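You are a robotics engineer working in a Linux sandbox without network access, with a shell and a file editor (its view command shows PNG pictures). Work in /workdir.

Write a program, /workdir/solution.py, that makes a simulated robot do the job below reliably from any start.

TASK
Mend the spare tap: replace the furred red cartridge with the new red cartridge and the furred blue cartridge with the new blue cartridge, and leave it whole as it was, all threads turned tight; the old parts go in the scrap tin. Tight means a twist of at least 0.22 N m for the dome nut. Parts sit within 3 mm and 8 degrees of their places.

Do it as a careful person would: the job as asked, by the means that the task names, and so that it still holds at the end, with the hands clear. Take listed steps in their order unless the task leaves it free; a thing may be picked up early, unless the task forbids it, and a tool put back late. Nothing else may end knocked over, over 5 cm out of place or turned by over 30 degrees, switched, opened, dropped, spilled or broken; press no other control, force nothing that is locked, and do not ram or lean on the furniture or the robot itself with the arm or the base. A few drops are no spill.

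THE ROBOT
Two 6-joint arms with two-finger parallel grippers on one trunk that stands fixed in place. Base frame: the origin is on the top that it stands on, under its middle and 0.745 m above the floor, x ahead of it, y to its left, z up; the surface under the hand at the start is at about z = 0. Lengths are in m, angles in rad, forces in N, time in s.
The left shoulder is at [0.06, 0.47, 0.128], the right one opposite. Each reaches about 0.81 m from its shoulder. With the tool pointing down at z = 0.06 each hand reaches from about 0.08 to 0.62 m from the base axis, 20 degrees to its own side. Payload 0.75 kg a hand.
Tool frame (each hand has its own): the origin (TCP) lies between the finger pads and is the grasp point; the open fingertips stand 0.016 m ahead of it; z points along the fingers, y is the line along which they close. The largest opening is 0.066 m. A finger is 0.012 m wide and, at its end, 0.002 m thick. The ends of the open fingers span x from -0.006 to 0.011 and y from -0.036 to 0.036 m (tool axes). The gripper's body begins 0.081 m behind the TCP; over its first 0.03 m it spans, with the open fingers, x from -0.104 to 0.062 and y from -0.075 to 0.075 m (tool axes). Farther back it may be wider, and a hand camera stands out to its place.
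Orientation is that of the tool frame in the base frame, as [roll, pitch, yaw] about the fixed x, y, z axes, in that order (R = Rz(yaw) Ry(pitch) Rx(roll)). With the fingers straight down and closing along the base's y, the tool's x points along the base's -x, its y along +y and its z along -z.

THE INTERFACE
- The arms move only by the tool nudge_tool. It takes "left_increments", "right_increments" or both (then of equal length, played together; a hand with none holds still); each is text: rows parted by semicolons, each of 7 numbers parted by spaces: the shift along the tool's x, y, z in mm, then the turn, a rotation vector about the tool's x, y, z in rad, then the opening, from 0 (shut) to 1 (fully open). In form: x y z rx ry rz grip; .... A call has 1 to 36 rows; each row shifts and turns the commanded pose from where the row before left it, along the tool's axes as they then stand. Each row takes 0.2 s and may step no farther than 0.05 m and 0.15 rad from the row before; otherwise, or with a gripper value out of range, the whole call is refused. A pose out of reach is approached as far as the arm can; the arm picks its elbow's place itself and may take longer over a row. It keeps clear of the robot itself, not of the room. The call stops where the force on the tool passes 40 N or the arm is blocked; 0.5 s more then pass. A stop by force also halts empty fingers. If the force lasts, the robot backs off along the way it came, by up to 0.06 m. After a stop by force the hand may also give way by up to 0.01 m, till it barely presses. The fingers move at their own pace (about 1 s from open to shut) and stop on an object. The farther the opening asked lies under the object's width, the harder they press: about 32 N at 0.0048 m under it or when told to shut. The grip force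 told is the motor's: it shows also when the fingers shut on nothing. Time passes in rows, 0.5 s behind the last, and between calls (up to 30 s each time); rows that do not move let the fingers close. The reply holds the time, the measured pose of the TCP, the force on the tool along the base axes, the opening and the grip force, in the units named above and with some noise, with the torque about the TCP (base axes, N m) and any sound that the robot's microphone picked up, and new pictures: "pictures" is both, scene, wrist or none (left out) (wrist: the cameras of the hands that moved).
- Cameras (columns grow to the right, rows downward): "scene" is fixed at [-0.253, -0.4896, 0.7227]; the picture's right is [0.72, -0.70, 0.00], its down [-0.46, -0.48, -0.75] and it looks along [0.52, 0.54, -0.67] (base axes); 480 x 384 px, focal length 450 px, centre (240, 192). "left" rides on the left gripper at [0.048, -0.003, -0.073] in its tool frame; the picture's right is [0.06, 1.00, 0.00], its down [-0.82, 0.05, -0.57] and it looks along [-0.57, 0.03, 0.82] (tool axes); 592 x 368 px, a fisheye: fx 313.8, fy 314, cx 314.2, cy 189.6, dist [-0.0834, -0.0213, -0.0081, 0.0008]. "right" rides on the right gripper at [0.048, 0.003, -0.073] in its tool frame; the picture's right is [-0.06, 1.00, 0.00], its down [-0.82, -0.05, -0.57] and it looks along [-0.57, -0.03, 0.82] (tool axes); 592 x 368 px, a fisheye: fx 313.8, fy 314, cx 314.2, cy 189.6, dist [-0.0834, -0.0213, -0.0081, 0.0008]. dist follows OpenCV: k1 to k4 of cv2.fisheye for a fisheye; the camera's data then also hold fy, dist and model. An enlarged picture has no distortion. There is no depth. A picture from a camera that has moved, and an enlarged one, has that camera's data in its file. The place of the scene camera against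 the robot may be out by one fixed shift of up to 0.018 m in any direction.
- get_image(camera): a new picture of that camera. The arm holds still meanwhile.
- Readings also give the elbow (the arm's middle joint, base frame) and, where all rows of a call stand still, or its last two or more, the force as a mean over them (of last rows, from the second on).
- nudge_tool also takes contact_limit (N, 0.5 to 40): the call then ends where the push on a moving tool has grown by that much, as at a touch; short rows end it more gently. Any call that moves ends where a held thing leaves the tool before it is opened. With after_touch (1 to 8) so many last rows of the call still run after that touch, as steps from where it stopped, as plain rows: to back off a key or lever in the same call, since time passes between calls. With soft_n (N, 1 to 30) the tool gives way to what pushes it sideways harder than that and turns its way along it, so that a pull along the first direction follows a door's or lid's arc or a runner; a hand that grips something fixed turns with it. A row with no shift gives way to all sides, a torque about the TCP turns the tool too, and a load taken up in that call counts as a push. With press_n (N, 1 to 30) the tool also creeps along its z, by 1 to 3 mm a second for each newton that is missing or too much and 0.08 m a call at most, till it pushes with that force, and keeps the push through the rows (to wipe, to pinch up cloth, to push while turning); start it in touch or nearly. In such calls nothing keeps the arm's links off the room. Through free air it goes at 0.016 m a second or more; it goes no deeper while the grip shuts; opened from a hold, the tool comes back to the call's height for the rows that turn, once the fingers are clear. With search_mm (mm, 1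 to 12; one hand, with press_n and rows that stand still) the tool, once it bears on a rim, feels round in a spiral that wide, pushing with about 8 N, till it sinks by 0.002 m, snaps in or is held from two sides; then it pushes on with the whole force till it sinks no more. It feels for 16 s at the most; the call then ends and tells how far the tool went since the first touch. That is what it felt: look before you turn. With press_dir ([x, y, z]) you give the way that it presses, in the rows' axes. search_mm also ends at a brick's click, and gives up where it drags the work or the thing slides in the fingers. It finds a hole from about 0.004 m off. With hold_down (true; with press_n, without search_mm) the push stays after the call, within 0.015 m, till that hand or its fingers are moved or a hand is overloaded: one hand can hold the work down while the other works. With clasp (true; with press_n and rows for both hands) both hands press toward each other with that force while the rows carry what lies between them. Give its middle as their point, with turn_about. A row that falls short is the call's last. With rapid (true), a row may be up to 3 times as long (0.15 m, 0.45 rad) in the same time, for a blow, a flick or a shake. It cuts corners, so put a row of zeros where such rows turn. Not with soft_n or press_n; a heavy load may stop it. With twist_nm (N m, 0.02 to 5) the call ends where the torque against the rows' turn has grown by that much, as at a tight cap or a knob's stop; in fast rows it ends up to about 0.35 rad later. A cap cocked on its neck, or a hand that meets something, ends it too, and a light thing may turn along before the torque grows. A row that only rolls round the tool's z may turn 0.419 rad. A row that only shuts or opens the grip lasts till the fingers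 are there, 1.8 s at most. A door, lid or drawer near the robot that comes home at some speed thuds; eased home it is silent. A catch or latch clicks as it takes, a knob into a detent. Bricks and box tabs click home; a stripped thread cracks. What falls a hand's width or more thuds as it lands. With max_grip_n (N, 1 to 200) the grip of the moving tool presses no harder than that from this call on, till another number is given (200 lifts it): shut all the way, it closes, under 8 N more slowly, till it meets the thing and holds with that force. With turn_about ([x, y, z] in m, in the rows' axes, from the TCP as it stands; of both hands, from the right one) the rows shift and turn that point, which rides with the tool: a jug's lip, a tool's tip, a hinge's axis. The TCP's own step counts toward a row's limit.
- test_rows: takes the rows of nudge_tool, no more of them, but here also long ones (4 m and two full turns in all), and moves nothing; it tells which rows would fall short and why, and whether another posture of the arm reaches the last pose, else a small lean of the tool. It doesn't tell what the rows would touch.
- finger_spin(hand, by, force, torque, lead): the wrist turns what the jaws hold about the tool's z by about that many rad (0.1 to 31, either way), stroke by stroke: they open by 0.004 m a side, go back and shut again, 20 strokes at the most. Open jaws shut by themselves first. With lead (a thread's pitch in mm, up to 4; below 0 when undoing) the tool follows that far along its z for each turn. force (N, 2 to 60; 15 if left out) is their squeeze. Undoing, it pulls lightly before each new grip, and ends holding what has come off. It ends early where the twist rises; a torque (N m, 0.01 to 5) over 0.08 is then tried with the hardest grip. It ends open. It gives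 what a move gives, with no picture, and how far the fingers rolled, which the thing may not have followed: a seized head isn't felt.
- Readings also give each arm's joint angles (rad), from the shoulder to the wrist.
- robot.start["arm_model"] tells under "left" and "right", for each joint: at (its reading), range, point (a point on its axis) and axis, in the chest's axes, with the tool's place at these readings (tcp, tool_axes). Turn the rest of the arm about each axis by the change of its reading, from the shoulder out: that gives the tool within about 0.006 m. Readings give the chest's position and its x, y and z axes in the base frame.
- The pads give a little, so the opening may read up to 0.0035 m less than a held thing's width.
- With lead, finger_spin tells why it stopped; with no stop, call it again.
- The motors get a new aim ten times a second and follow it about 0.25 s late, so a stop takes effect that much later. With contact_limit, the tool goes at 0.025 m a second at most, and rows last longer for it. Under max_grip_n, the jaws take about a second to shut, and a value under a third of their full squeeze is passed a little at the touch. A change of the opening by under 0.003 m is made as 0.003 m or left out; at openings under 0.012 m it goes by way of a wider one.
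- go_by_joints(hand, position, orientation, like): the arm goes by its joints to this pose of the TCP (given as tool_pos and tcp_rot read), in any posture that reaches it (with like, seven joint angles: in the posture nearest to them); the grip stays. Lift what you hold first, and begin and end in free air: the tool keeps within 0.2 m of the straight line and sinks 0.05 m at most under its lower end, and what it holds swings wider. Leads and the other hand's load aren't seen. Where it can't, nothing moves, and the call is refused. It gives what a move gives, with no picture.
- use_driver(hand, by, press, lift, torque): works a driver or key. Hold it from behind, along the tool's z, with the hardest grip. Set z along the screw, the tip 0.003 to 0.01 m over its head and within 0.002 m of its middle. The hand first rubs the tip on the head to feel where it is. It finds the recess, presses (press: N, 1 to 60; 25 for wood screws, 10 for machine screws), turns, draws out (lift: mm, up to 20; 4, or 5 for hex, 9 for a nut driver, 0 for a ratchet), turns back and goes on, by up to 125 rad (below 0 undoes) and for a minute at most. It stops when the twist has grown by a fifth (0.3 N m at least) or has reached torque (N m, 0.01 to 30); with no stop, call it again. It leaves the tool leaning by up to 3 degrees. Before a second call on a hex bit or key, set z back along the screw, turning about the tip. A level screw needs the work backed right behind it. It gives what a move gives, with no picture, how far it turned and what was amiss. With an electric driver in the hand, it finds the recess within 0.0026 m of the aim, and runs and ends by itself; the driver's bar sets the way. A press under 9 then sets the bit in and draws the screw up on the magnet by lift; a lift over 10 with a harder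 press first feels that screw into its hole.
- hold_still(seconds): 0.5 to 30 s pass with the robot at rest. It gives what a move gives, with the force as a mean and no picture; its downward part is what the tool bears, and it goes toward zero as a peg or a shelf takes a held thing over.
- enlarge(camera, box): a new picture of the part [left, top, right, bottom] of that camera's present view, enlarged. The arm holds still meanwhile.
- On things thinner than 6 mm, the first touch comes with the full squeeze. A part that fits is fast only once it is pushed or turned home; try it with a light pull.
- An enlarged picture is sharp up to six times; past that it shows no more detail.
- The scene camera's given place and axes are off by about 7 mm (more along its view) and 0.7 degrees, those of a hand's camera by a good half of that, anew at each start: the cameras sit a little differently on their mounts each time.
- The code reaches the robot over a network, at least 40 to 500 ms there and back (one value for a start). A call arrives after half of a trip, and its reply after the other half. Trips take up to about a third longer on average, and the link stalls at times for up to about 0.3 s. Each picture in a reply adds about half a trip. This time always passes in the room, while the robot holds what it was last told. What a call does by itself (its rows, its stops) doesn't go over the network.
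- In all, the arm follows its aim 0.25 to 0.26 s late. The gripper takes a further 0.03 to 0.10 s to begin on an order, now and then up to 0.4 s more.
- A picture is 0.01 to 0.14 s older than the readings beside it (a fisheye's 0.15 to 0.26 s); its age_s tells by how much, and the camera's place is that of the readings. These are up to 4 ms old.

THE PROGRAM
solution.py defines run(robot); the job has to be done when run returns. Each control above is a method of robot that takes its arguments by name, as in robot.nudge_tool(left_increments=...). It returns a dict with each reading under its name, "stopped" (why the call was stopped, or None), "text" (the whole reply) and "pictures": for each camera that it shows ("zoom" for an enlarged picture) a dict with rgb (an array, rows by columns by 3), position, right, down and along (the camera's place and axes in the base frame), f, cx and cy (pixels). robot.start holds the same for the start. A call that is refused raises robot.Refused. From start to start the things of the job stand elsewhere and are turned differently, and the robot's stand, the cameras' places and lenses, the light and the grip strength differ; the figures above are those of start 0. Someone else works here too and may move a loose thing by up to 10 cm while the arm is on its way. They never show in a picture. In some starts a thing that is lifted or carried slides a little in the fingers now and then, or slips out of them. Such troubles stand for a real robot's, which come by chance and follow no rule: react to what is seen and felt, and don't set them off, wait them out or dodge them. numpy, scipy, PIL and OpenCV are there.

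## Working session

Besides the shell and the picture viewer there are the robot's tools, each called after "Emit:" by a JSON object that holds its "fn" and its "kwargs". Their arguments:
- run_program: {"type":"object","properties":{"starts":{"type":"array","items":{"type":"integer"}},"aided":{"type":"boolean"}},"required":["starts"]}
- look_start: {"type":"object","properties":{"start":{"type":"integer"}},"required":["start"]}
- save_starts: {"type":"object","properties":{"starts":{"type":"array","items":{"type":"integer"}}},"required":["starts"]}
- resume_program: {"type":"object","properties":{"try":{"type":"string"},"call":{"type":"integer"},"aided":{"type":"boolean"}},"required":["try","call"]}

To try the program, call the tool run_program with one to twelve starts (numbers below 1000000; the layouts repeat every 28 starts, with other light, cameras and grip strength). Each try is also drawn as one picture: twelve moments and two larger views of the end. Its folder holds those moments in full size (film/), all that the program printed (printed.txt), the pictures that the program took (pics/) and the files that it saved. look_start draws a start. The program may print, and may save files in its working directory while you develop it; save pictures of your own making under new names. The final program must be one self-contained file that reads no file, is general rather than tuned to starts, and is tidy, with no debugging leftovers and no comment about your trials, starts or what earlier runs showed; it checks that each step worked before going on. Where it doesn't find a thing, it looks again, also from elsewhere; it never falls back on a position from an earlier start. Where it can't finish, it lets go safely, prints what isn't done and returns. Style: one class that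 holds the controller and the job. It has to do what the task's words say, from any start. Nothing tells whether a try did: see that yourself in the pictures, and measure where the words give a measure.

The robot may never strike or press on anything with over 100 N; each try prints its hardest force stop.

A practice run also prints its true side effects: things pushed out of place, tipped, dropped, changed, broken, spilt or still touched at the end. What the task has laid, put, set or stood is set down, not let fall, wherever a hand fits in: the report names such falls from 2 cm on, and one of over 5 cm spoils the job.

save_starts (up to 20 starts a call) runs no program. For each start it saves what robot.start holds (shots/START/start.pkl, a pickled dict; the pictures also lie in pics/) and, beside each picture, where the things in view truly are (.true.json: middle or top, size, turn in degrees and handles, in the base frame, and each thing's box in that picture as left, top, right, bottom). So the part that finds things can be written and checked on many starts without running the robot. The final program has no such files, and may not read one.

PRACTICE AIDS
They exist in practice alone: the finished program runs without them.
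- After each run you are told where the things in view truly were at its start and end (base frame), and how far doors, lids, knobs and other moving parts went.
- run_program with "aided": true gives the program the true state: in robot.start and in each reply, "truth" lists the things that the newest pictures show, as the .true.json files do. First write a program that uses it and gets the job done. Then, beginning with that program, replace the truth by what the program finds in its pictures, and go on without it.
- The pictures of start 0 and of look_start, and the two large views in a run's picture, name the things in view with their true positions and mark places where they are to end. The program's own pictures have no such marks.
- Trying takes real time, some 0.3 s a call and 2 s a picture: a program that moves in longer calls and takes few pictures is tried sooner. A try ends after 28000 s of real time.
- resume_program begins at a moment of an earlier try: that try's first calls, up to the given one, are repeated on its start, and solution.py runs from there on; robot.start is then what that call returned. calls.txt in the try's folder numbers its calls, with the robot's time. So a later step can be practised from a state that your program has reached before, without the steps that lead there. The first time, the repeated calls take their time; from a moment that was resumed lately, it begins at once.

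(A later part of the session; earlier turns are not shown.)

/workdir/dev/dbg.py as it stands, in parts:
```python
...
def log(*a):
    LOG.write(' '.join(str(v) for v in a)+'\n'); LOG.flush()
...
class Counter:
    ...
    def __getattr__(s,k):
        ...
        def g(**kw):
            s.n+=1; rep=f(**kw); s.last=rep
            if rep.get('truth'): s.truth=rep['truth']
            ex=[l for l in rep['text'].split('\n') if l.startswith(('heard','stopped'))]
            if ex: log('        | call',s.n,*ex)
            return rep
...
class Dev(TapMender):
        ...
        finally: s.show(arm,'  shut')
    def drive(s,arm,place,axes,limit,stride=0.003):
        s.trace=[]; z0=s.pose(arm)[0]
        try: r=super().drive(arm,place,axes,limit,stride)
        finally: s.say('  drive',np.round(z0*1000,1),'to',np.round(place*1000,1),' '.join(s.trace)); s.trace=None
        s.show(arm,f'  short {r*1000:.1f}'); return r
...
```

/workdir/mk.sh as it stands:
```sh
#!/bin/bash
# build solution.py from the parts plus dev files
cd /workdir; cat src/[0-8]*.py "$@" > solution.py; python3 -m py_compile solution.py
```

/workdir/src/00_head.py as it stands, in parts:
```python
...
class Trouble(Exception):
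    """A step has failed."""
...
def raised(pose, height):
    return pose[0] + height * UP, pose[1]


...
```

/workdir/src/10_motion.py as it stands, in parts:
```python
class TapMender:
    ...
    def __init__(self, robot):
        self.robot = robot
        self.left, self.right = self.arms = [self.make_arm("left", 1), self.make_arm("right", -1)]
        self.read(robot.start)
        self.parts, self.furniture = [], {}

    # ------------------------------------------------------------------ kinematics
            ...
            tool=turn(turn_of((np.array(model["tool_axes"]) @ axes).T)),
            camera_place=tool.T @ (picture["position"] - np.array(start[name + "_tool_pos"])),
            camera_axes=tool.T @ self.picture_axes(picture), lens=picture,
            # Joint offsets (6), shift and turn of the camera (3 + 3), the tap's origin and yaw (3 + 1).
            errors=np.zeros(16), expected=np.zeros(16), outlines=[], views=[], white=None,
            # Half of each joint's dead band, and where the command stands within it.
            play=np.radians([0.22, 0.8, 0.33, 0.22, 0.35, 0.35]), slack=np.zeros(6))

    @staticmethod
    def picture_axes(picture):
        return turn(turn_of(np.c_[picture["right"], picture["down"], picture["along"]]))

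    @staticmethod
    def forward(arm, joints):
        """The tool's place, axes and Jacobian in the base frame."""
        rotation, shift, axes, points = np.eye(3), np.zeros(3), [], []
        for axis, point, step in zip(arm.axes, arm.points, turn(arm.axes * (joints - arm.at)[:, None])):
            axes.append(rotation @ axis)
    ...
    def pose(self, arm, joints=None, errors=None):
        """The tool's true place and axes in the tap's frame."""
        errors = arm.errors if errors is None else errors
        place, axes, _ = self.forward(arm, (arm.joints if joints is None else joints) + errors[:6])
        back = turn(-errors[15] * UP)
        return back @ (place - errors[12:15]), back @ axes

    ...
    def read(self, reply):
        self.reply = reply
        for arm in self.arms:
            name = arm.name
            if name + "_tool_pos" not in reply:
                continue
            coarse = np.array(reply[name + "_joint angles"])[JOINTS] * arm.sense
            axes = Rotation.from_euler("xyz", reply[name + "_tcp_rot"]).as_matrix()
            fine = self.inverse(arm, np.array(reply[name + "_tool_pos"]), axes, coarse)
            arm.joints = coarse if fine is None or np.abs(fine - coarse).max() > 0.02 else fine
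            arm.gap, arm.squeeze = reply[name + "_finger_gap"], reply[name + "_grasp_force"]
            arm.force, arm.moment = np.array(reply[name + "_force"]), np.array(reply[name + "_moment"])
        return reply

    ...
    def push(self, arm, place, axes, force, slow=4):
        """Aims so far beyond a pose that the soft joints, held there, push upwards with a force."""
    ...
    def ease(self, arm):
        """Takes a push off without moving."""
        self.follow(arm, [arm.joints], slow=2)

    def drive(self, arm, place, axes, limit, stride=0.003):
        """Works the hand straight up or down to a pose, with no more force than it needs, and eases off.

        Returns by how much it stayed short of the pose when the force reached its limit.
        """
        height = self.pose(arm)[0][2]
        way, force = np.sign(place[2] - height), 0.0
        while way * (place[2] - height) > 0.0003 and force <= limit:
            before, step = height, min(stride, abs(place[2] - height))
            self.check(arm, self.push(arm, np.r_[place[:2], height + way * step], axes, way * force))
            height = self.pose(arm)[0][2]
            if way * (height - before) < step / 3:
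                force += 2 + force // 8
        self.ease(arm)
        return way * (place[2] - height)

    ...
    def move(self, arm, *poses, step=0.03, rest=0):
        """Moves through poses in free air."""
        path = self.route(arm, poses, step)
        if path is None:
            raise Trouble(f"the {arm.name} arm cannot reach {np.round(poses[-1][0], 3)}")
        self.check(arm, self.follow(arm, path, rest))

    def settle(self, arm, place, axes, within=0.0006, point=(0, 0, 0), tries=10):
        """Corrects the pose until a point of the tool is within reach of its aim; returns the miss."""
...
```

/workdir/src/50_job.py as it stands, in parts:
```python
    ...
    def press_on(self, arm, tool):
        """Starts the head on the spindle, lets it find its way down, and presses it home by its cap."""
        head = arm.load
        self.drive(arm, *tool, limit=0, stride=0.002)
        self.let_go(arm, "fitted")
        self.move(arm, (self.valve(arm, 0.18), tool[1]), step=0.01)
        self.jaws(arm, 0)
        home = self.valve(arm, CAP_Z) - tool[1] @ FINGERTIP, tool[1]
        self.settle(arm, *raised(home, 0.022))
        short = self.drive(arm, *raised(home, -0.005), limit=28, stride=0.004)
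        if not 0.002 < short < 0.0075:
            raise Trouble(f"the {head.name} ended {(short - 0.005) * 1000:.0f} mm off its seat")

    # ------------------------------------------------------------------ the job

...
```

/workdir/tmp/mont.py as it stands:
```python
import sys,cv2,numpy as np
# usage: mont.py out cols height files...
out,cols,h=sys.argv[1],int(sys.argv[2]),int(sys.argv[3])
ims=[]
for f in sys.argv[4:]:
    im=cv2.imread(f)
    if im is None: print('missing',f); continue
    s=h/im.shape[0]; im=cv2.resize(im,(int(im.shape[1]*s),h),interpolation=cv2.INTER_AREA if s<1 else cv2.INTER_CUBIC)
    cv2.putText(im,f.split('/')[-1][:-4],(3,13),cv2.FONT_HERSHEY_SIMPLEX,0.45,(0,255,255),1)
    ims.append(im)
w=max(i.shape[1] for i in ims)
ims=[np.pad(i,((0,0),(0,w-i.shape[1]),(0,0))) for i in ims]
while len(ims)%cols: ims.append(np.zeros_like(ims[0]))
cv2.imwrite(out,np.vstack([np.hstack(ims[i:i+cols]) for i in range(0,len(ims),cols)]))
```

```bash
cd /workdir && grep -n "===== 3" runs/021_start8/log.txt; sed -n '/===== 3/,$p' runs/021_start8/log.txt | cut -c1-420 | head -120
```

```text
32:[143 t=251] ===== 3 taking off the hot dome nut cpu 28
[143 t=251] ===== 3 taking off the hot dome nut cpu 28
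[147 t=260]   tap moved [ 1.1 -0.2] 0.05
[151 t=267]   shut     l p=[-0.6 90.3 86.3] e=[  0.1  -0.7 154.4] F=[  6.3 -10.3  -0.4] Mz=0.01 gap=46.2 gf=32.0
[153 t=276]   roll -300 l p=[-0.3 90.4 87.6] e=[ 0.5 -0.2 94.3] F=[ 4.1 -5.3  0.2] Mz=-0.07 gap=46.2 gf=32.2
[159 t=290]   shut     l p=[ 0.1 89.6 89.1] e=[ -0.3   0.2 154.7] F=[ 12.2 -17.5   0.7] Mz=0.07 gap=46.1 gf=32.5
[161 t=299]   roll -300 l p=[-0.4 89.7 90.7] e=[-0.4  0.  94.2] F=[-1.9  3.3 -5.7] Mz=-0.06 gap=46.1 gf=32.6
[170 t=318]   shut     l p=[-0.7 90.  90.4] e=[  0.1  -0.4 154.2] F=[ 4.7 -5.6 -0.1] Mz=-0.03 gap=46.1 gf=33.2
[172 t=326]   roll -300 l p=[-0.5 90.4 91.7] e=[ 0.1 -0.1 93.6] F=[ 6.7 -9.6  0.4] Mz=-0.05 gap=46.1 gf=32.5
[182 t=346]   shut     l p=[ 0.2 89.7 92.1] e=[  0.1   0.  154.8] F=[-4.7  4.3  1.5] Mz=0.04 gap=46.1 gf=32.9
[184 t=355]   roll -300 l p=[-0.5 89.7 92.6] e=[-0.   0.3 94.4] F=[-10.9  14.8  -0.1] Mz=-0.01 gap=46.1 gf=32.6
[189 t=362]   drive [-0.5 89.7 92.6] to [  0.   90.  100.6] 0:94.4(0.6,-5) 0:94.4(0.6,-6) 2:97.7(0.2,-7) 2:102.7(1.3,-7)
[189 t=362]   short -2.1 l p=[  1.   88.5 102.5] e=[-0.3  0.6 94.6] F=[ 5.  -7.2 -3.9] Mz=0.02 gap=46.1 gf=32.7
[203 t=383]   drive [  1.   88.5 102.5] to [  0.   90.  151.5] 0:103.9(0.6,0) 0:106.3(0.4,-7) 0:107.2(0.8,-6) 2:110.3(0.4,-7) 2:115.5(0.8,-6) 2:119.6(0.3,-9) 2:124.9(0.6,-2) 2:126.1(0.1,-5) 2:132.2(1.0,-3) 2:136.6(0.7,-8) 2:140.9(0.6,-7) 2:148.9(0.6,-7) 2:155.6(0.6,-6)
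[203 t=383]   short -4.1 l p=[  0.2  89.5 155.6] e=[-0.3  0.8 94.5] F=[-4.7  7.1 -2.8] Mz=0.0 gap=46.1 gf=33.3
[204 t=384] put_down left hot dome nut [-140.  180.    9.] yaw=-0.0 z=[-0.   0.  57.3]
[213 t=399]   drive [-140.   179.8   35.6] to [-140.   180.    15.5] 0:31.6(1.0,0) 0:29.1(0.4,4) 0:27.4(0.6,9) 0:27.0(0.6,12) 2:26.9(0.7,19) 4:26.9(0.6,15)
[213 t=399]   short 11.4 l p=[-140.7  180.1   26.9] e=[ 0.1  0.  94.5] F=[ 0.3 -3.3  8.8] Mz=0.03 gap=46.1 gf=32.4
[215 t=403]   put [-140.7  180.1    9. ] yaw=-0.1 z=[ 0.   0.  57.3]
[215 t=403] ===== 4 taking off the furred red cartridge cpu 28
[219 t=409]   tap moved [-0.3 -0.2] -0.09
[226 t=420]   shut     l p=[ -0.1  90.6 123.4] e=[ 0.2  0.  -0. ] F=[ 12.7 -19.3   1.6] Mz=-0.02 gap=6.8 gf=32.9
[231 t=427]   drive [ -0.1  90.6 123.4] to [  0.   90.  145.2] 0:123.9(0.7,1) 2:132.5(1.3,-1) 2:139.3(0.7,-6) 2:145.9(0.8,-1)
[231 t=427]   short -0.7 l p=[ -0.7  90.4 145.9] e=[-0.2 -0.3 -0. ] F=[ 0.4 -1.2  3. ] Mz=0.0 gap=6.8 gf=33.3
[232 t=428] ===== 5 scrapping the furred red cartridge cpu 29
[235 t=432] tin True [  3.7 232.2   0. ] yaw=3.1 z=[ 0.   0.  57.3]
[235 t=432] put_down left furred red cartridge [ 37.9 249.   13. ] yaw=-90.0 z=[ 0.   0.  57.3]
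[238 t=437]   in hand [ 0.  -0.  60.4] yaw=-0.0 z=[ -0.    0.  -57.3] -> [-1.7  0.1 60.5] yaw=-0.3 z=[  2.2   0.  -57.3]
[238 t=437]   seen hand 5 furred red cartridge mid [ 38.5 247.2  83.8] [ 38.3 250.3  53.1] yaw=-89.7 z=[ 0.3 -2.1 57.3] agree [0.31]
        T furred red cartridge [ 39. 246.  85.] yaw -90.0 tilt 0
[246 t=449]   drive [ 38.6 248.2  82.2] to [ 38.1 249.6  61.5] 0:77.6(0.4,4) 0:73.1(1.0,6) 0:72.3(0.9,14) 2:72.2(1.0,17) 4:72.1(1.1,22)
[246 t=449]   short 10.6 l p=[ 38.4 248.5  72.2] e=[-0.3  2.7 89.9] F=[-3.   2.8  8.9] Mz=-0.02 gap=6.8 gf=32.6
[248 t=452]   put [ 38.5 247.4  13. ] yaw=-89.8 z=[-0.   0.  57.3]
[248 t=452] ===== 6 fitting the new red cartridge cpu 29
[248 t=452] take left new red cartridge [-140.   110.6   68.2] yaw=-92.3 z=[ -0.   -0.  -57.3]
[252 t=457]   moved by [-0.5  2.1  0. ]
[252 t=457]   seen take 6 new red cartridge mid [-140.6  110.7   39.9] [-140.6  112.7    9. ] yaw=-91.9 z=[ 0.   0.  57.3] agree [0.77]
        T new red cartridge [-141.  108.   40.] yaw -92.0 tilt 0
[261 t=470]   settle 8 calls miss 0.18
[262 t=471]   shut     l p=[-140.7  112.5   68.6] e=[-0.1  0.2 87.7] F=[ 1.6 -5.3  0.5] Mz=-0.02 gap=6.8 gf=33.1
[266 t=478]   tap moved [ 0.3 -0.1] -0.03
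[268 t=480]   in hand [-0.4 -0.  59.6] yaw=-0.0 z=[ -0.    0.  -57.3] -> [-0.1  0.1 59.9] yaw=0.3 z=[ -0.3  -0.  -57.3]
[268 t=480]   seen hand 7 new red cartridge mid [ -2.4  87.5 133.6] [ -0.9  87.5 102.7] yaw=179.8 z=[ 1.   0.  57.3] agree [0.55]
        T new red cartridge [ -2.  87. 133.] yaw -180.0 tilt 0
[281 t=499]   drive [ -1.   89.8 142.6] to [ -0.3  89.9 114.9] 0:140.3(0.4,5) 0:140.0(0.3,5) 2:135.9(0.3,5) 2:131.1(0.7,4) 2:128.0(1.2,3) 2:123.5(0.7,5) 2:122.9(0.8,15) 4:122.9(0.6,16) 6:122.8(0.6,14) 8:122.8(0.6,22)
[281 t=499]   short 8.0 l p=[ -0.6  90.4 122.8] e=[-0.3 -0.3  0.2] F=[ 6.5 -7.9 10.3] Mz=-0.02 gap=6.8 gf=32.6
[283 t=503] ===== 7 fitting the hot dome nut cpu 30
[283 t=503] take left hot dome nut [-140.7  180.1   27.5] yaw=-120.1 z=[ -0.   -0.  -57.3]
[287 t=509]   moved by [0.2 1.1 0. ]
[287 t=509]   seen take 8 hot dome nut mid [-140.5  181.2   26.5] [-140.5  181.2    9. ] yaw=-0.1 z=[ 0.   0.  57.3] agree [0.6]
        T dome nut [-140.  178.   27.] yaw -58.0 tilt 0
        T dome nut [  0. -91.  86.] yaw -180.0 tilt 0
[294 t=520]   shut     l p=[-141.2  181.1   28.6] e=[ 0.1 -0.5 60.1] F=[-0.6  0.4  5.2] Mz=0.0 gap=46.1 gf=32.7
[298 t=525]   tap moved [-0.   0.4] -0.04
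[323 t=562]   drive [  0.1  89.8 150.3] to [ 0.  89.8 88.6] 0:146.2(1.1,4) 0:146.0(1.6,3) 2:140.6(0.8,-3) 2:138.2(1.7,-1) 2:134.9(1.7,3) 2:132.6(1.8,2) 2:129.8(1.4,3) 2:127.9(1.6,2) 2:122.0(1.1,4) 2:116.9(1.3,4) 2:111.5(0.7,4) 2:106.6(1.3,5) 2:102.4(1.3,5) 2:97.9(1.0,5) 2:94.7(1.0,4) 2:93.6(0.5,16) 2:93.6(0.6,15) 4:93.6(0.7,12)
[323 t=562]   short 5.0 l p=[ 0.1 89.1 93.6] e=[-0.1  0.3 94.9] F=[ 3.9 -3.7 13.6] Mz=-0.04 gap=46.1 gf=32.7
[327 t=567]   shut     l p=[ 0.  89.9 92.6] e=[-0.  -0.2 94.9] F=[ 4.6 -6.5  6.8] Mz=-0.02 gap=46.1 gf=32.8
[330 t=578]   roll 300 l p=[-0.2 89.8 91.1] e=[ -0.    0.1 155.5] F=[ 2.5 -2.6  6.1] Mz=0.05 gap=46.1 gf=32.9
[337 t=594]   shut     l p=[-0.2 89.5 90.2] e=[-0.1  0.3 95. ] F=[ 15.3 -20.7   0.7] Mz=0.0 gap=46.1 gf=33.3
[340 t=605]   roll 300 l p=[-0.3 89.8 89. ] e=[  0.1   0.1 155.5] F=[-0.5  2.4 -0.3] Mz=0.05 gap=46.1 gf=32.8
[346 t=619]   shut     l p=[-0.2 89.4 89.9] e=[ 0.  -0.2 95.1] F=[  9.1 -12.5   0. ] Mz=-0.06 gap=46.1 gf=32.8
[349 t=631]   roll 300 l p=[-0.2 89.5 88.9] e=[ -0.1  -0.3 155.4] F=[-10.5  12.9  -0.8] Mz=0.05 gap=46.1 gf=32.7
[357 t=648]   shut     l p=[-0.1 89.2 88.7] e=[ 0.  -0.2 95.3] F=[-10.7  16.3  -0.2] Mz=0.0 gap=46.1 gf=33.1
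        | call 360 stopped in row 12 (left hand): the torque grew by the amount asked; the commanded pose is now the measured one
[360 t=660]   roll 300 l p=[-0.1 89.9 87.7] e=[  0.1   0.1 -92.2] F=[-4.   7.  -0.6] Mz=-0.5 gap=46.1 gf=32.8
[367 t=668]   tighten True 7 l p=[-0.1 90.  87.7] e=[ -0.1   0.  -92.9] F=[-0.3 -2.   0.1] Mz=0.46 gap=46.1 gf=33.2
[370 t=673] ===== 8 fitting the hot tap head cpu 30
[370 t=673] take left hot tap head [-140.9  268.3   28.5] yaw=179.9 z=[ -0.   -0.  -57.3]
[374 t=679]   moved by [-0.1 -0.4  0. ]
[374 t=679]   seen take 9 hot tap head mid [-141.   267.8   25. ] [-141.   267.8    9. ] yaw=0.9 z=[ 0.   0.  57.3] agree [0.58]
        T hot tap head [-140.  266.   25.] yaw -180.0 tilt 0
[380 t=688]   shut     l p=[-141.5  267.9   29.3] e=[-0.3 -0.   0.8] F=[ 5.8 -6.5 -0.6] Mz=0.02 gap=53.7 gf=32.9
[384 t=694]   tap moved [-0.2 -0.9] 0.05
[386 t=695]   in hand [-0.5 -0.  20.3] yaw=180.0 z=[ -0.    0.  -57.3] -> [-1.8  0.1 21.1] yaw=179.9 z=[  2.5  -0.  -57.2]
[386 t=695]   seen hand 10 hot tap head mid [  6.5  90.6 174.3] [  7.3  90.4 158.4] yaw=0.4 z=[-3.   0.5 57.2] agree [0.34]
        T hot tap head [  6.  90. 174.] yaw 179.0 tilt 1
[397 t=711]   drive [ -0.8  90.3 152.4] to [ -0.9  90.  143.1] 0:150.8(0.9,-4) 0:148.1(0.6,2) 0:147.6(0.9,-8)
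[397 t=711]   short 4.4 l p=[ -1.2  89.1 149.5] e=[-0.   2.6  0. ] F=[-0.6 -0.1 -5.2] Mz=0.02 gap=53.6 gf=32.8
        | call 417 heard: snap stopped in row 4 (left hand): the force on the tool passed its limit at 40 N (the readings are from after the stop); the commanded pose is now the measured one
[417 t=741]   drive [  4.9  89.5 176.3] to [  5.3  90.  149.3] 0:172.5(1.3,-6) 0:162.3(0.8,8) 0:162.3(0.6,9) 2:161.5(0.7,1) 4:160.7(1.7,20) 6:160.8(1.8,7) 8:160.6(2.1,20) 11:158.8(2.1,24) 11:156.5(2.3,15) 11:156.4(2.3,26) 14:155.8(2.9,31) 17:155.8(2.9,19) 21:155.3(2.6,-2)
[417 t=741] TROUBLE the left arm stopped in row 4 (left hand): the force on the tool passed its limit at 40 N (the readings are from after the stop); the commanded pose is now the measured one
[417 t=741] recover
[425 t=749]   tap moved [-0.2  0.5] 0.05
[434 t=762]   settle 8 calls miss 0.73
[435 t=764]   shut     l p=[  0.2  89.8 125.5] e=[ 0.2  0.1 -0.3] F=[  7.2 -12.3   0.4] Mz=0.01 gap=53.2 gf=33.0
        | call 438 heard: pop
[448 t=784]   drive [  0.2  89.8 125.5] to [  0.   90.  152.5] 0:125.6(0.2,-13) 2:125.6(0.1,-20) 4:128.4(0.4,-3) 4:128.4(0.4,-10) 6:128.4(0.4,-7) 8:129.8(0.5,-10) 8:129.8(0.5,-20) 11:132.1(0.2,-23) 11:133.9(0.3,-18) 11:135.6(0.5,-24) 11:139.6(0.6,-20) 11:159.7(2.7,-8)
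[448 t=784]   short -7.2 l p=[  2.6  88.5 160.3] e=[-1.7 -1.4 -0.4] F=[-1.1 -0.3 -6.3] Mz=0.0 gap=53.2 gf=33.0
[449 t=785] put_down left hot tap head [-140.  270.    9.] yaw=179.9 z=[ 0.  -0.  57.3]
[459 t=805]   drive [-140.1  270.4   34.3] to [-140.   270.    15.5] 0:30.5(1.0,1) 0:27.5(0.4,4) 0:26.8(0.9,9) 2:25.7(0.8,16) 2:25.5(0.9,18) 4:24.6(0.8,13)
[459 t=805]   short 9.1 l p=[-139.6  269.3   24.6] e=[  0.3   0.2 180. ] F=[-1.2  3.4  7. ] Mz=-0.03 gap=52.9 gf=31.2
[461 t=808]   put [-139.5  269.2    9. ] yaw=-179.8 z=[-0.   0.  57.3]
[461 t=808] take left hot tap head [-139.5  269.2   28.5] yaw=-179.8 z=[  0.   -0.  -57.3]
[465 t=816]   moved by [ 0.1 -0.   0. ]
[465 t=816]   seen take 11 hot tap head mid [-139.4  269.1   25. ] [-139.4  269.1    9. ] yaw=-178.8 z=[-0.   0.  57.3] agree [0.56]
        T hot tap head [-140.  266.   25.] yaw 0.0 tilt 0
[474 t=829]   shut     l p=[-138.9  268.1   29. ] e=[-0.4 -0.   1. ] F=[ 2.  -1.9 -1.8] Mz=0.1 gap=53.7 gf=33.3
[478 t=838]   tap moved [0.7 0. ] 0.24
[480 t=839]   in hand [ 0.5 -0.  20. ] yaw=-0.0 z=[ -0.    0.  -57.3] -> [ 0.2 -0.1 19.4] yaw=0.4 z=[  2.3  -0.2 -57.3]
[480 t=839]   seen hand 12 hot tap head mid [  0.6  88.3 164.7] [ -0.1  88.4 148.7] yaw=-0.5 z=[ 2.6 -0.3 57.2] agree [0.52]
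        T hot tap head [  1.  88. 163.] yaw 179.0 tilt 0
[491 t=854]   settle 10 calls miss 2.44
[493 t=857]   drive [ -2.2  90.9 145.2] to [ -1.   89.9 141.4] 0:144.9(0.1,4)
[493 t=857]   short 3.5 l p=[ -1.   89.8 144.9] e=[  -0.1    2.4 -179.6] F=[0.5 0.1 1.8] Mz=0.04 gap=53.6 gf=33.0
        | call 517 heard: snap stopped in row 3 (left hand): the force on the tool passed its limit at 40 N (the readings are from after the stop); the commanded pose is now the measured one
[517 t=892]   drive [ -5.   90.5 174.9] to [ -5.2  89.9 149.3] 0:172.2(0.8,5) 0:171.5(1.1,5) 2:167.9(1.0,6) 2:167.8(0.9,6) 4:165.7(1.2,5) 4:165.5(1.4,16) 6:165.3(1.8,10) 8:165.2(1.7,13) 11:165.2(1.4,13) 14:161.9(1.3,22) 14:160.0(1.6,21) 14:157.6(1.2,24) 14:156.9(0.9,24) 17:155.5(0.8,35) 17:155.5(0.8,31) 21:155.2(2.1,-1)
[517 t=892] TROUBLE the left arm stopped in row 3 (left hand): the force on the tool passed its limit at 40 N (the readings are from after the stop); the commanded pose is now the measured one
[517 t=892] recover
[525 t=907]   tap moved [-0.8 -0.2] -0.15
[531 t=916]   shut     l p=[  0.6  89.9 126.7] e=[0.4 0.4 0. ] F=[ 5.3 -6.9 -0.1] Mz=0.04 gap=53.4 gf=32.9
        | call 533 heard: pop
[542 t=933]   drive [  0.6  89.9 126.7] to [  0.   90.  152.5] 0:126.9(0.4,-24) 2:126.9(0.3,-15) 4:127.9(0.3,-19) 6:131.3(0.7,-13) 6:131.3(0.6,-12) 8:134.3(0.6,-22) 8:134.4(0.6,-20) 11:134.7(0.7,-21) 14:139.3(0.3,-19) 14:161.9(4.0,-4)
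[542 t=933]   short -9.4 l p=[  1.5  86.1 163.5] e=[-2.  -0.9 -0.1] F=[-3.9  5.7 -8.1] Mz=0.0 gap=53.4 gf=33.2
[543 t=934] put_down left hot tap head [-140.  270.    9.] yaw=-0.1 z=[-0.   0.  57.3]
[553 t=950]   drive [-140.6  269.8   34.7] to [-140.   270.    16.7] 0:32.6(2.3,5) 0:30.0(2.3,5) 0:27.9(2.0,7) 0:27.4(2.3,11) 2:26.6(2.4,10) 4:26.4(2.3,13)
[553 t=950]   short 9.7 l p=[-138.6  268.1   26.3] e=[-0.4 -0.5 -0. ] F=[-1.8  3.   7.1] Mz=0.01 gap=53.0 gf=32.2
[555 t=954]   put [-138.4  268.     9. ] yaw=-0.1 z=[-0.   0.  57.3]
[555 t=954] take left hot tap head [-138.4  268.    28.5] yaw=179.9 z=[  0.   -0.  -57.3]
[559 t=956]   moved by [-0.5  0.2 -0. ]
[559 t=956]   seen take 13 hot tap head mid [-138.9  268.2   25. ] [-138.9  268.2    9. ] yaw=0.6 z=[-0.   0.  57.3] agree [0.57]
        T hot tap head [-140.  265.   25.] yaw -180.0 tilt 0
```

```bash
cd /workdir && grep -h "heard" runs/0*/printed.txt runs/0*/log.txt 2>/dev/null | sed 's/.*heard: *//' | cut -c1-20 | sort | uniq -c; python3 - <<'E'
p='src/10_motion.py'; s=open(p).read()
old=s[s.index("    def drive("):s.index("    @staticmethod\n    def check")]
new='''    def drive(self, arm, place, axes, limit, stride=0.003, sound=None):
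        """Works the hand straight up or down to a pose, with no more force than it needs, and eases off.

        Returns by how much it stayed short of the pose when the force reached its limit or the sound came.
        """
        height = self.pose(arm)[0][2]
        way, force = np.sign(place[2] - height), 0.0
        while way * (place[2] - height) > 0.0003 and force <= limit and sound not in self.heard:
            before, step = height, min(stride, abs(place[2] - height))
            stopped = self.push(arm, np.r_[place[:2], height + way * step], axes, way * force)
            height = way * max(way * self.pose(arm)[0][2], way * before)
            if stopped:
                break
            if way * (height - before) < step / 3:
                force += 2 + force // 8
        self.ease(arm)
        return way * (place[2] - height)

'''
s=s.replace(old,new)
s=s.replace("""        self.reply = reply
""","""        self.heard |= {sound for sound in ("snap", "pop", "thud") if sound in str(reply.get("heard"))}
""")
s=s.replace("""        self.read(robot.start)
        self.parts, self.furniture = [], {}
""","""        self.parts, self.furniture, self.heard = [], {}, set()
        self.read(robot.start)
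""")
open(p,'w').write(s)
p='src/50_job.py'; s=open(p).read()
old=s[s.index("        self.settle(arm, *raised(home, 0.022))"):s.index("    # ------------------------------------------------------------------ the job")]
new='''        self.heard.clear()
        for hover in (0.022, 0.006, 0.006):
            self.move(arm, raised(home, hover + 0.002), step=0.01)
            self.settle(arm, *raised(home, hover))
            short = self.drive(arm, *raised(home, -0.005), limit=30, stride=0.004, sound="snap")
            if "snap" in self.heard or short > 0.009:
                break
        if "snap" not in self.heard or not 0.002 < short < 0.008:
            raise Trouble(f"the {head.name} did not snap home")

'''
s=s.replace(old,new)
open(p,'w').write(s)
p='dev/dbg.py'; s=open(p).read()
s=s.replace("def drive(s,arm,place,axes,limit,stride=0.003):","def drive(s,arm,place,axes,limit,**k):").replace("super().drive(arm,place,axes,limit,stride)","super().drive(arm,place,axes,limit,**k)")
s=s.replace("if ex: log('        | call',s.n,*ex)","if ex: log('        | call',s.n,*[e[:70] for e in ex],repr(rep.get('heard')))")
open(p,'w').write(s)
E
grep -n "self.reply" src/*.py
cat > res.sh <<'E'
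#!/bin/sh
# res.sh RUN STEP [LAST]
R=/workdir/runs/$1
S=$R/start.pkl; [ -f $S ] || S=$(cat $R/start.txt)
echo "RESUME='$R/step$2.pkl'; START='$S'; LAST=${3:-None}; open('start.txt','w').write(START)" > /workdir/dev/res.py
cd /workdir && ./mk.sh dev/dbg.py dev/res.py; grep "===== $2 " $R/log.txt
E
chmod +x res.sh; ./res.sh 021_start8 8
```

```text
      8 pop
      3 snap stopped in row 
[370 t=673] ===== 8 fitting the hot tap head cpu 30
```

Emit:
{"fn": "resume_program", "kwargs": {"try": "021_start8", "call": 370, "aided": true}}

```text
start 8: the program ran to its end; ended at 1995 s after 746 calls; force stops 6, the hardest at 40 N; side effects: none; picture: runs/022_start8/film.png
truly, at the start (base frame, m): new red cartridge middle [0.247, -0.235, 0.04], turned 122.0 degrees; new blue cartridge middle [0.466, -0.092, 0.04], turned -88.0 degrees; dome nut middle [0.36, 0.04, 0.086], turned -90.0 degrees; hot tap head middle [0.36, 0.04, 0.123], turned -90.0 degrees; dome nut middle [0.36, -0.14, 0.086], turned -90.0 degrees; cold tap head middle [0.36, -0.14, 0.123], turned -90.0 degrees; scrap top [0.36, 0.178, 0.013], turned -90.0 degrees; spare tap middle [0.319, -0.05, 0.079], turned -90.0 degrees; green work board middle [0.33, -0.05, 0.005], turned -90.0 degrees; scrap tin middle [0.36, 0.178, 0.021], turned -90.0 degrees; spare tap leaflet middle [0.649, -0.01, 0.133], turned -89.0 degrees
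truly, at the end (base frame, m): new blue cartridge middle [0.466, -0.092, 0.04], turned -88.0 degrees; dome nut middle [0.361, 0.04, 0.086], turned 59.0 degrees; hot tap head middle [0.361, 0.04, 0.123], turned -90.0 degrees; dome nut middle [0.221, -0.275, 0.027], turned 169.0 degrees; cold tap head middle [0.356, -0.319, 0.025], turned 180.0 degrees; furred red cartridge middle [0.399, 0.195, 0.044], turned 0.0 degrees; furred blue cartridge middle [0.219, 0.06, 0.04], turned 0.0 degrees; scrap top [0.361, 0.178, 0.013], turned -90.0 degrees; scrap tin middle [0.361, 0.178, 0.021], turned -90.0 degrees; spare tap middle [0.319, -0.05, 0.079], turned -90.0 degrees; green work board middle [0.33, -0.05, 0.005], turned -90.0 degrees
trouble at 460 8 fitting the hot tap head the hot tap head did not snap home
trouble at 520 8 fitting the hot tap head the left arm stopped in row 4 (left hand): the force on the tool passed its limit at 40 N (the readings are fr
trouble at 772 13 scrapping the furred blue cartridge the furred blue cartridge is not where it was
trouble at 862 13 scrapping the furred blue cartridge the furred blue cartridge was not found
trouble at 944 13 scrapping the furred blue cartridge the furred blue cartridge was not found
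trouble at 1027 13 scrapping the furred blue cartridge the furred blue cartridge was not found
trouble at 1109 13 scrapping the furred blue cartridge the furred blue cartridge was not found
Stopped because the furred blue cartridge was not found. Not done: scrapping the furred blue cartridge, fitting the new blue cartridge, fitting the cold dome nut, fitting the cold tap head.
```

```bash
cd /workdir && grep -v "^        T" runs/022_start8/log.txt | cut -c1-420 | head -120
```

```text
[371 t=674] ===== 8 fitting the hot tap head cpu 1
[371 t=674] take left hot tap head [-140.9  268.3   28.5] yaw=179.9 z=[ -0.   -0.  -57.3]
[375 t=680]   moved by [-0.2 -0.6  0. ]
[375 t=680]   seen take 1 hot tap head mid [-141.1  267.7   25. ] [-141.1  267.7    9. ] yaw=0.9 z=[ 0.   0.  57.3] agree [0.57]
[381 t=689]   shut     l p=[-141.   267.8   28.8] e=[-0.2 -0.1  0.8] F=[ 0.3  0.1 -1.1] Mz=0.03 gap=53.6 gf=32.9
[385 t=695]   tap moved [-0.1 -1. ] 0.05
[387 t=696]   in hand [ 0.2 -0.  19.8] yaw=180.0 z=[ -0.    0.  -57.3] -> [-1.8  0.1 20.9] yaw=-179.8 z=[  2.5  -0.  -57.2]
[387 t=696]   seen hand 2 hot tap head mid [  4.7  88.1 168.4] [  5.5  88.1 152.4] yaw=-0.4 z=[-2.8  0.  57.2] agree [0.34]
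[398 t=711]   settle 10 calls miss 0.41
[403 t=718]   drive [ -0.6  90.2 150.5] to [ -0.8  89.9 142.9] 0:149.4(0.5,4) 0:147.5(0.6,3) 0:144.4(0.8,-3) 0:144.3(0.5,-1)
[403 t=718]   short 1.4 l p=[ -0.4  89.7 144.3] e=[-0.2  2.3 -0.1] F=[-7.4 10.2 -3.2] Mz=-0.02 gap=53.6 gf=33.2
        | call 425 stopped in row 5 (left hand): the force on the tool passed its limit a None
[426 t=752]   drive [  4.7  90.1 177.5] to [  5.3  90.  149.3] 0:172.5(0.5,6) 0:167.4(0.8,6) 0:161.7(0.4,6) 0:156.3(0.9,8) 0:156.3(0.4,7) 2:156.2(0.5,5) 4:156.0(0.6,18) 6:156.0(0.6,12) 8:156.0(0.5,10) 11:156.0(0.5,15) 14:156.0(0.5,17) 17:156.1(0.8,1)
[426 t=752]   short 6.7 l p=[  6.   90.4 156.1] e=[-0.5  2.2  0.2] F=[ 1.7 -1.1  1.9] Mz=0.03 gap=0.2 gf=1.0
[437 t=766]   settle 10 calls miss 1.73
        | call 447 stopped in row 5 (left hand): the force on the tool passed its limit a None
[448 t=783]   drive [  3.7  90.1 158.4] to [  5.3  90.  149.3] 0:156.3(0.8,6) 0:156.1(0.8,6) 2:156.2(0.5,6) 4:156.3(0.6,5) 6:156.2(0.7,16) 8:156.1(0.8,10) 11:156.1(0.8,15) 14:156.1(0.8,19) 17:156.1(0.8,20) 21:155.8(1.4,-0)
[448 t=783]   short 6.5 l p=[  6.7  90.3 155.8] e=[-0.2  2.2  0.4] F=[-4.1  4.3  0.1] Mz=-0.03 gap=0.0 gf=0.5
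        | call 459 stopped in row 4 (left hand): the force on the tool passed its limit a None
[460 t=800]   drive [  5.1  90.4 161.6] to [  5.3  90.  149.3] 0:157.1(1.0,4) 0:156.1(0.7,11) 2:156.0(0.8,8) 4:155.9(1.0,26) 6:155.9(1.0,27) 8:155.9(1.1,14) 11:155.7(1.2,23) 14:155.8(1.1,3)
[460 t=800]   short 6.4 l p=[  6.3  89.6 155.8] e=[-0.9  1.9  0.2] F=[-0.9  0.2  3.1] Mz=0.05 gap=0.0 gf=0.1
[460 t=800] TROUBLE the hot tap head did not snap home
[460 t=800] recover
[468 t=807]   tap moved [-0.3  0.5] 0.01
[473 t=815]   shut     l p=[ -0.1  90.1 126.1] e=[0.2 0.1 0.2] F=[ 2.9 -2.6 -0.2] Mz=-0.01 gap=53.0 gf=32.9
[484 t=832]   drive [ -0.1  90.1 126.1] to [  0.   90.  152.5] 0:127.5(0.3,-9) 0:127.5(0.3,-10) 2:130.7(0.4,-23) 2:132.2(0.5,-22) 2:133.4(0.4,-4) 2:133.4(0.4,-14) 4:136.8(0.1,-16) 4:139.1(0.5,-14) 4:145.5(2.2,-8) 4:153.3(2.0,-8)
[484 t=832]   short -0.8 l p=[  0.7  88.2 153.5] e=[-0.5 -0.3  0. ] F=[-1.9  3.5 -8. ] Mz=-0.02 gap=53.0 gf=33.0
[485 t=833] put_down left hot tap head [-140.  270.    9.] yaw=-0.1 z=[-0.   0.  57.3]
[493 t=847]   drive [-139.6  271.8   34. ] to [-140.   270.    16.1] 0:29.0(1.0,2) 0:26.0(0.9,9) 0:25.3(1.0,16) 2:25.0(1.0,18) 4:24.4(1.0,17)
[493 t=847]   short 8.3 l p=[-139.   269.6   24.3] e=[-0.4 -0.3  0.2] F=[ 0.3 -2.6 12.1] Mz=-0.01 gap=52.7 gf=31.8
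[495 t=850]   put [-138.9  269.5    9. ] yaw=0.0 z=[-0.   0.  57.3]
[495 t=850] take left hot tap head [-138.9  269.5   28.5] yaw=-180.0 z=[  0.   -0.  -57.3]
[499 t=853]   moved by [-0.1  0.2  0. ]
[499 t=853]   seen take 3 hot tap head mid [-139.   269.7   25. ] [-139.   269.7    9. ] yaw=1.2 z=[-0.   0.  57.3] agree [0.58]
[508 t=866]   settle 8 calls miss 0.66
[509 t=868]   shut     l p=[-138.7  269.3   28.8] e=[-0.  -0.   1.2] F=[-0.5  0.5  2. ] Mz=0.01 gap=53.6 gf=33.3
[513 t=873]   tap moved [ 0.1 -0.3] 0.04
[515 t=874]   in hand [ 0.3 -0.  19.8] yaw=180.0 z=[ -0.    0.  -57.3] -> [-1.2  0.1 20.8] yaw=-179.7 z=[  3.   -0.  -57.2]
[515 t=874]   seen hand 4 hot tap head mid [  0.8  89.1 169.3] [  1.7  89.  153.3] yaw=-0.3 z=[-3.1  0.4 57.2] agree [0.35]
        | call 520 stopped in row 4 (left hand): the force on the tool passed its limit a None
[520 t=881] TROUBLE the left arm stopped in row 4 (left hand): the force on the tool passed its limit at 40 N (the readings are from after the stop); the commanded pose is now the measured one
[520 t=881] recover
[523 t=885] put_down left hot tap head [-140.  270.    9.] yaw=-179.8 z=[ 0.  -0.  57.3]
[533 t=905]   drive [-138.6  268.9   38. ] to [-139.9  270.1   17.8] 0:34.2(0.7,6) 0:28.6(1.1,6) 0:26.3(1.4,16) 0:25.2(1.0,15) 0:24.3(0.8,19) 2:24.1(0.4,20) 4:24.1(0.2,21)
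[533 t=905]   short 6.3 l p=[-140.2  270.3   24.1] e=[  -0.1    3.  -179.2] F=[-1.9  3.7 12.5] Mz=-0.04 gap=52.5 gf=29.6
[535 t=908]   put [-140.3  270.2    9. ] yaw=-179.6 z=[ 0.  -0.  57.3]
[535 t=908] take left hot tap head [-140.3  270.2   28.5] yaw=-179.6 z=[ -0.    0.  -57.3]
[539 t=916]   moved by [ 0.  -0.1 -0. ]
[539 t=916]   seen take 5 hot tap head mid [-140.3  270.1   25. ] [-140.3  270.1    9. ] yaw=-179.1 z=[ 0.  -0.  57.3] agree [0.56]
[545 t=925]   shut     l p=[-140.5  270.5   29.6] e=[-0.   0.2  1.1] F=[ 3.7 -8.1  0. ] Mz=-0.01 gap=53.9 gf=32.6
[549 t=934]   tap moved [0.9 0.5] 0.16
[551 t=935]   in hand [-0.3 -0.  20.6] yaw=-0.0 z=[ -0.    0.  -57.3] -> [ 0.1 -0.1 20.1] yaw=1.1 z=[  2.5  -0.2 -57.2]
[551 t=935]   seen hand 6 hot tap head mid [  1.5  90.6 167.5] [  0.8  90.5 151.5] yaw=-1.3 z=[ 2.4  0.1 57.3] agree [0.53]
[559 t=946]   drive [ -1.1  90.1 150. ] to [ -1.   89.8 142.1] 0:145.1(0.9,4) 0:142.8(0.5,5) 0:142.9(0.5,6)
[559 t=946]   short 0.7 l p=[ -0.7  90.3 142.9] e=[  -0.1    2.7 -179.1] F=[-2.1  0.5  2.7] Mz=0.02 gap=53.7 gf=32.3
[573 t=965]   settle 10 calls miss 2.33
        | call 586 stopped in row 4 (left hand): the force on the tool passed its limit a None
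[587 t=986]   drive [ -3.9  90.9 172.4] to [ -5.3  89.9 149.3] 0:171.0(1.0,4) 0:170.1(0.8,6) 2:168.9(1.4,15) 4:167.6(1.1,9) 6:166.4(1.1,11) 8:165.4(1.2,13) 11:164.5(0.4,15) 14:162.7(0.6,24) 14:160.4(0.8,24) 14:156.7(0.4,26) 14:156.4(0.1,24) 17:156.0(0.6,30) 21:156.4(0.5,2)
[587 t=986]   short 6.7 l p=[ -5.8  89.7 156.4] e=[  -0.1    2.7 -178.9] F=[-2.8  4.2  0.1] Mz=0.0 gap=0.2 gf=0.7
        | call 599 heard: snap stopped in row 5 (left hand): the force on the tool passed its limit a 'snap'
[600 t=1005]   drive [ -4.9  89.6 159. ] to [ -5.3  89.9 149.3] 0:156.1(1.3,6) 0:156.0(1.0,6) 2:156.1(0.9,14) 4:156.1(0.9,17) 6:156.0(0.9,23) 8:156.0(0.8,11) 11:156.0(0.8,16) 14:155.9(0.9,22) 17:155.0(1.5,-3)
[600 t=1005]   short 5.7 l p=[ -6.5  89.2 155.1] e=[   0.5    2.8 -179.1] F=[-5.9  7.6 -2.9] Mz=0.01 gap=0.0 gf=0.0
[601 t=1006] ===== 9 fetching the new blue cartridge cpu 4
[609 t=1027]   seen insp 8 new blue cartridge mid [106.7 -41.5  41.4] [108.7 -41.5  10.5] yaw=-178.9 z=[ 0.   0.  57.3] agree [0.69, 0.5]
[609 t=1027] ===== 10 taking off the cold tap head cpu 5
[613 t=1032]   tap moved [-0.1 -0.9] 0.05
[623 t=1047]   settle 9 calls miss 0.20
[624 t=1048]   shut     r p=[  0.7 -89.6 128.2] e=[ 0.2 -0.1 -0.2] F=[-10.9 -13.2   0.8] Mz=-0.04 gap=53.7 gf=32.9
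        | call 629 heard: pop 'pop'
[642 t=1076]   drive [  0.7 -89.6 128.2] to [  0.  -90.  152.5] 0:128.4(0.9,-4) 2:128.5(0.8,-7) 4:128.5(0.8,-10) 6:128.6(0.8,-14) 8:130.8(0.6,-21) 8:131.0(0.6,-20) 11:133.4(1.0,-20) 11:133.4(1.1,-19) 14:134.5(1.0,-21) 14:135.1(1.1,-22) 17:136.2(1.2,-23) 17:137.0(1.2,-25) 21:139.4(1.5,-23) 21:139.5(1.7,-24) 25:142.2(2.1,-21) 25:143.9(3.0,-23) 25:177.5(5.3,-4)
[642 t=1076]   short -25.0 r p=[  4.5 -86.5 177.6] e=[ 3.7 -3.6 -0.3] F=[ 4.2  3.1 -3.5] Mz=0.03 gap=53.9 gf=32.7
[643 t=1077] put_down right cold tap head [  -5. -270.    9.] yaw=-90.0 z=[-0.   0.  57.3]
[652 t=1094]   drive [  -4.4 -269.5   37.4] to [  -5.  -270.    18.2] 0:32.8(0.7,5) 0:30.4(1.1,7) 0:29.1(2.4,13) 0:28.2(2.9,12) 2:27.7(3.0,17) 4:27.3(2.6,13)
[652 t=1094]   short 9.1 r p=[  -3.6 -267.7   27.4] e=[  0.8   0.5 -90.2] F=[-1.   0.1 11. ] Mz=0.0 gap=53.2 gf=30.9
[654 t=1097]   put [  -3.4 -267.6    9. ] yaw=-90.1 z=[-0.  -0.  57.3]
[654 t=1097] ===== 11 taking off the cold dome nut cpu 6
[658 t=1102]   tap moved [0.8 0.7] 0.03
[662 t=1109]   shut     r p=[ -0.2 -90.   87.9] e=[  -0.2   -0.5 -102.4] F=[ 8.2 11.3  0.1] Mz=-0.07 gap=47.4 gf=33.1
[664 t=1117]   roll -300 r p=[ -0.4 -90.6  89. ] e=[   0.    -0.2 -163. ] F=[8.2 8.7 3.1] Mz=-0.06 gap=47.4 gf=32.8
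[676 t=1140]   settle 9 calls miss 0.81
[677 t=1141]   shut     r p=[ -0.3 -88.5  91.2] e=[   0.2    0.3 -101.5] F=[-5.7 -5.3 -0.1] Mz=0.09 gap=46.9 gf=32.9
[679 t=1150]   roll -300 r p=[  0.9 -89.7  92. ] e=[  -0.     0.1 -161.9] F=[-2.2 -3.6  7. ] Mz=-0.07 gap=46.1 gf=30.5
[690 t=1170]   settle 8 calls miss 0.82
[691 t=1172]   shut     r p=[ -0.1 -90.6  87.9] e=[  -0.1   -0.2 -101.5] F=[-0.1 -0.7  1.8] Mz=-0.02 gap=46.1 gf=32.8
[693 t=1181]   roll -300 r p=[ -0.6 -90.4  89. ] e=[   0.    -0.1 -162. ] F=[3.7 3.  8.8] Mz=-0.08 gap=46.1 gf=32.8
[702 t=1199]   shut     r p=[ -0.1 -89.9  92.6] e=[   0.2    0.  -101.4] F=[2.9 2.7 5.1] Mz=-0.04 gap=46.1 gf=33.4
[704 t=1208]   roll -300 r p=[ -0.2 -90.3  93.2] e=[  -0.1    0.1 -161.7] F=[-5.5 -6.6  1.9] Mz=-0.02 gap=46.1 gf=32.8
[708 t=1214]   drive [ -0.2 -90.3  93.2] to [  0.  -90.  101.2] 0:97.8(0.8,-4) 0:98.2(0.8,-8) 2:104.0(3.6,-8)
[708 t=1214]   short -2.8 r p=[  3.5 -87.3 104.1] e=[  -0.1    0.6 -161.4] F=[ 2.5  1.4 -3.1] Mz=0.0 gap=46.1 gf=33.0
[719 t=1230]   drive [  3.5 -87.3 104.1] to [  0.  -90.  151.5] 0:103.8(0.7,-2) 2:109.6(3.6,-6) 2:112.9(2.1,-7) 2:118.0(2.9,-9) 2:123.4(3.0,-8) 2:128.6(2.4,-9) 2:134.4(3.7,-8) 2:140.0(3.4,-8) 2:145.9(2.8,-8) 2:151.7(3.4,-10)
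[719 t=1230]   short -0.2 r p=[  2.1 -87.2 151.8] e=[  -0.5    1.2 -161.4] F=[ 4.   4.1 -3.2] Mz=0.04 gap=46.1 gf=32.8
[720 t=1231] put_down right cold dome nut [-140. -225.    9.] yaw=150.0 z=[ 0.   0.  57.3]
[729 t=1253]   drive [-139.5 -224.2   36.7] to [-140.  -225.    15.5] 0:32.9(0.5,6) 0:29.4(1.1,6) 0:27.6(0.8,11) 0:27.4(0.8,17) 2:26.7(1.0,25) 4:26.7(0.9,24)
[729 t=1253]   short 11.2 r p=[-139.2 -225.6   26.8] e=[  0.1  -0.1 -11.3] F=[-1.7  1.2 14.5] Mz=0.02 gap=46.1 gf=33.4
[731 t=1255]   put [-139.2 -225.6    9. ] yaw=150.1 z=[-0.  -0.  57.3]
[731 t=1255] ===== 12 taking off the furred blue cartridge cpu 9
[735 t=1260]   tap moved [-0.4 -0.2] 0.01
[740 t=1267]   shut     r p=[  0.5 -90.3 122.1] e=[-0.3 -0.3 -0.1] F=[-9.5 -9.2  0.3] Mz=0.03 gap=6.8 gf=32.8
[750 t=1282]   drive [  0.5 -90.3 122.1] to [  0.  -90.  145.2] 0:124.1(0.8,-4) 0:126.6(1.2,-9) 0:127.9(1.3,-9) 0:128.3(0.4,1) 2:131.4(0.7,-8) 2:134.5(1.1,-9) 2:138.3(1.2,-7) 2:142.6(2.0,-9) 2:146.2(2.5,-9)
[750 t=1282]   short -1.0 r p=[  1.7 -88.2 146.3] e=[ 0.  -0.6 -0.2] F=[ 2.3  2.2 -3.4] Mz=0.07 gap=6.8 gf=33.0
[751 t=1284] ===== 13 scrapping the furred blue cartridge cpu 9
[751 t=1284] put_down right furred blue cartridge [-140.   114.5    9. ] yaw=-90.1 z=[ 0.  -0.  57.3]
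[754 t=1290]   in hand [ 0.  -0.  59.1] yaw=-0.1 z=[ -0.    0.  -57.3] -> [-1.7 -0.1 59.2] yaw=-0.4 z=[  2.    0.  -57.3]
[754 t=1290]   seen hand 9 furred blue cartridge mid [-134.9  113.8   78.7] [-134.4  116.7   48. ] yaw=-89.8 z=[-0.9 -1.7 57.3] agree [0.22]
[765 t=1306]   drive [-139.1  113.4   74.8] to [-140.1  114.8   56.2] 0:72.5(0.5,1) 0:70.9(0.6,0) 0:69.2(0.6,4) 0:69.1(0.6,6) 2:68.8(0.7,11) 4:68.7(0.6,11)
[765 t=1306]   short 12.5 r p=[-140.5  114.3   68.9] e=[ 0.   1.9 89.6] F=[ 1.3 -0.2  4.9] Mz=0.05 gap=6.8 gf=33.1
[767 t=1309]   put [-140.4  114.     9. ] yaw=-90.1 z=[ 0.  -0.  57.3]
[767 t=1309] take left furred blue cartridge [-140.4  114.    68.2] yaw=-90.1 z=[ -0.    0.  -57.3]
[772 t=1323]   moved by [-1.2  1.   0. ]
[772 t=1323]   seen take 10 furred blue cartridge mid [-141.7  113.    39.9] [-141.7  115.     9. ] yaw=-90.2 z=[ 0.  -0.  57.3] agree [0.27]
[772 t=1323] TROUBLE the furred blue cartridge is not where it was
[772 t=1323] recover
[783 t=1346]   seen insp 12 furred blue cartridge mid [-141.7  113.4   38.7] [-141.6  115.4    7.9] yaw=-91.7 z=[ 0.   0.  57.3] agree [0.12, 0.16]
[811 t=1399] candidates furred blue cartridge []
[838 t=1453] candidates furred blue cartridge []
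[862 t=1504] candidates furred blue cartridge []
[862 t=1504] TROUBLE the furred blue cartridge was not found
[862 t=1504] recover
[893 t=1560] candidates furred blue cartridge []
[920 t=1614] candidates furred blue cartridge []
```

```bash
cd /workdir && python3 tmp/mont.py tmp/m.png 4 380 runs/022_start8/v0[1246]*.jpg runs/021_start8/v05*.jpg runs/022_start8/v09*.jpg runs/022_start8/v1[01]*.jpg; sed -n '513,522p' runs/022_start8/calls.txt | cut -c1-330
```

```text
513 873.0 s get_image
514 874.1 s hold_still
515 874.2 s enlarge
516 875.6 s nudge_tool
517 877.0 s nudge_tool
518 878.4 s nudge_tool
519 879.8 s nudge_tool
520 881.1 s nudge_tool
521 882.2 s hold_still
522 883.2 s nudge_tool
```

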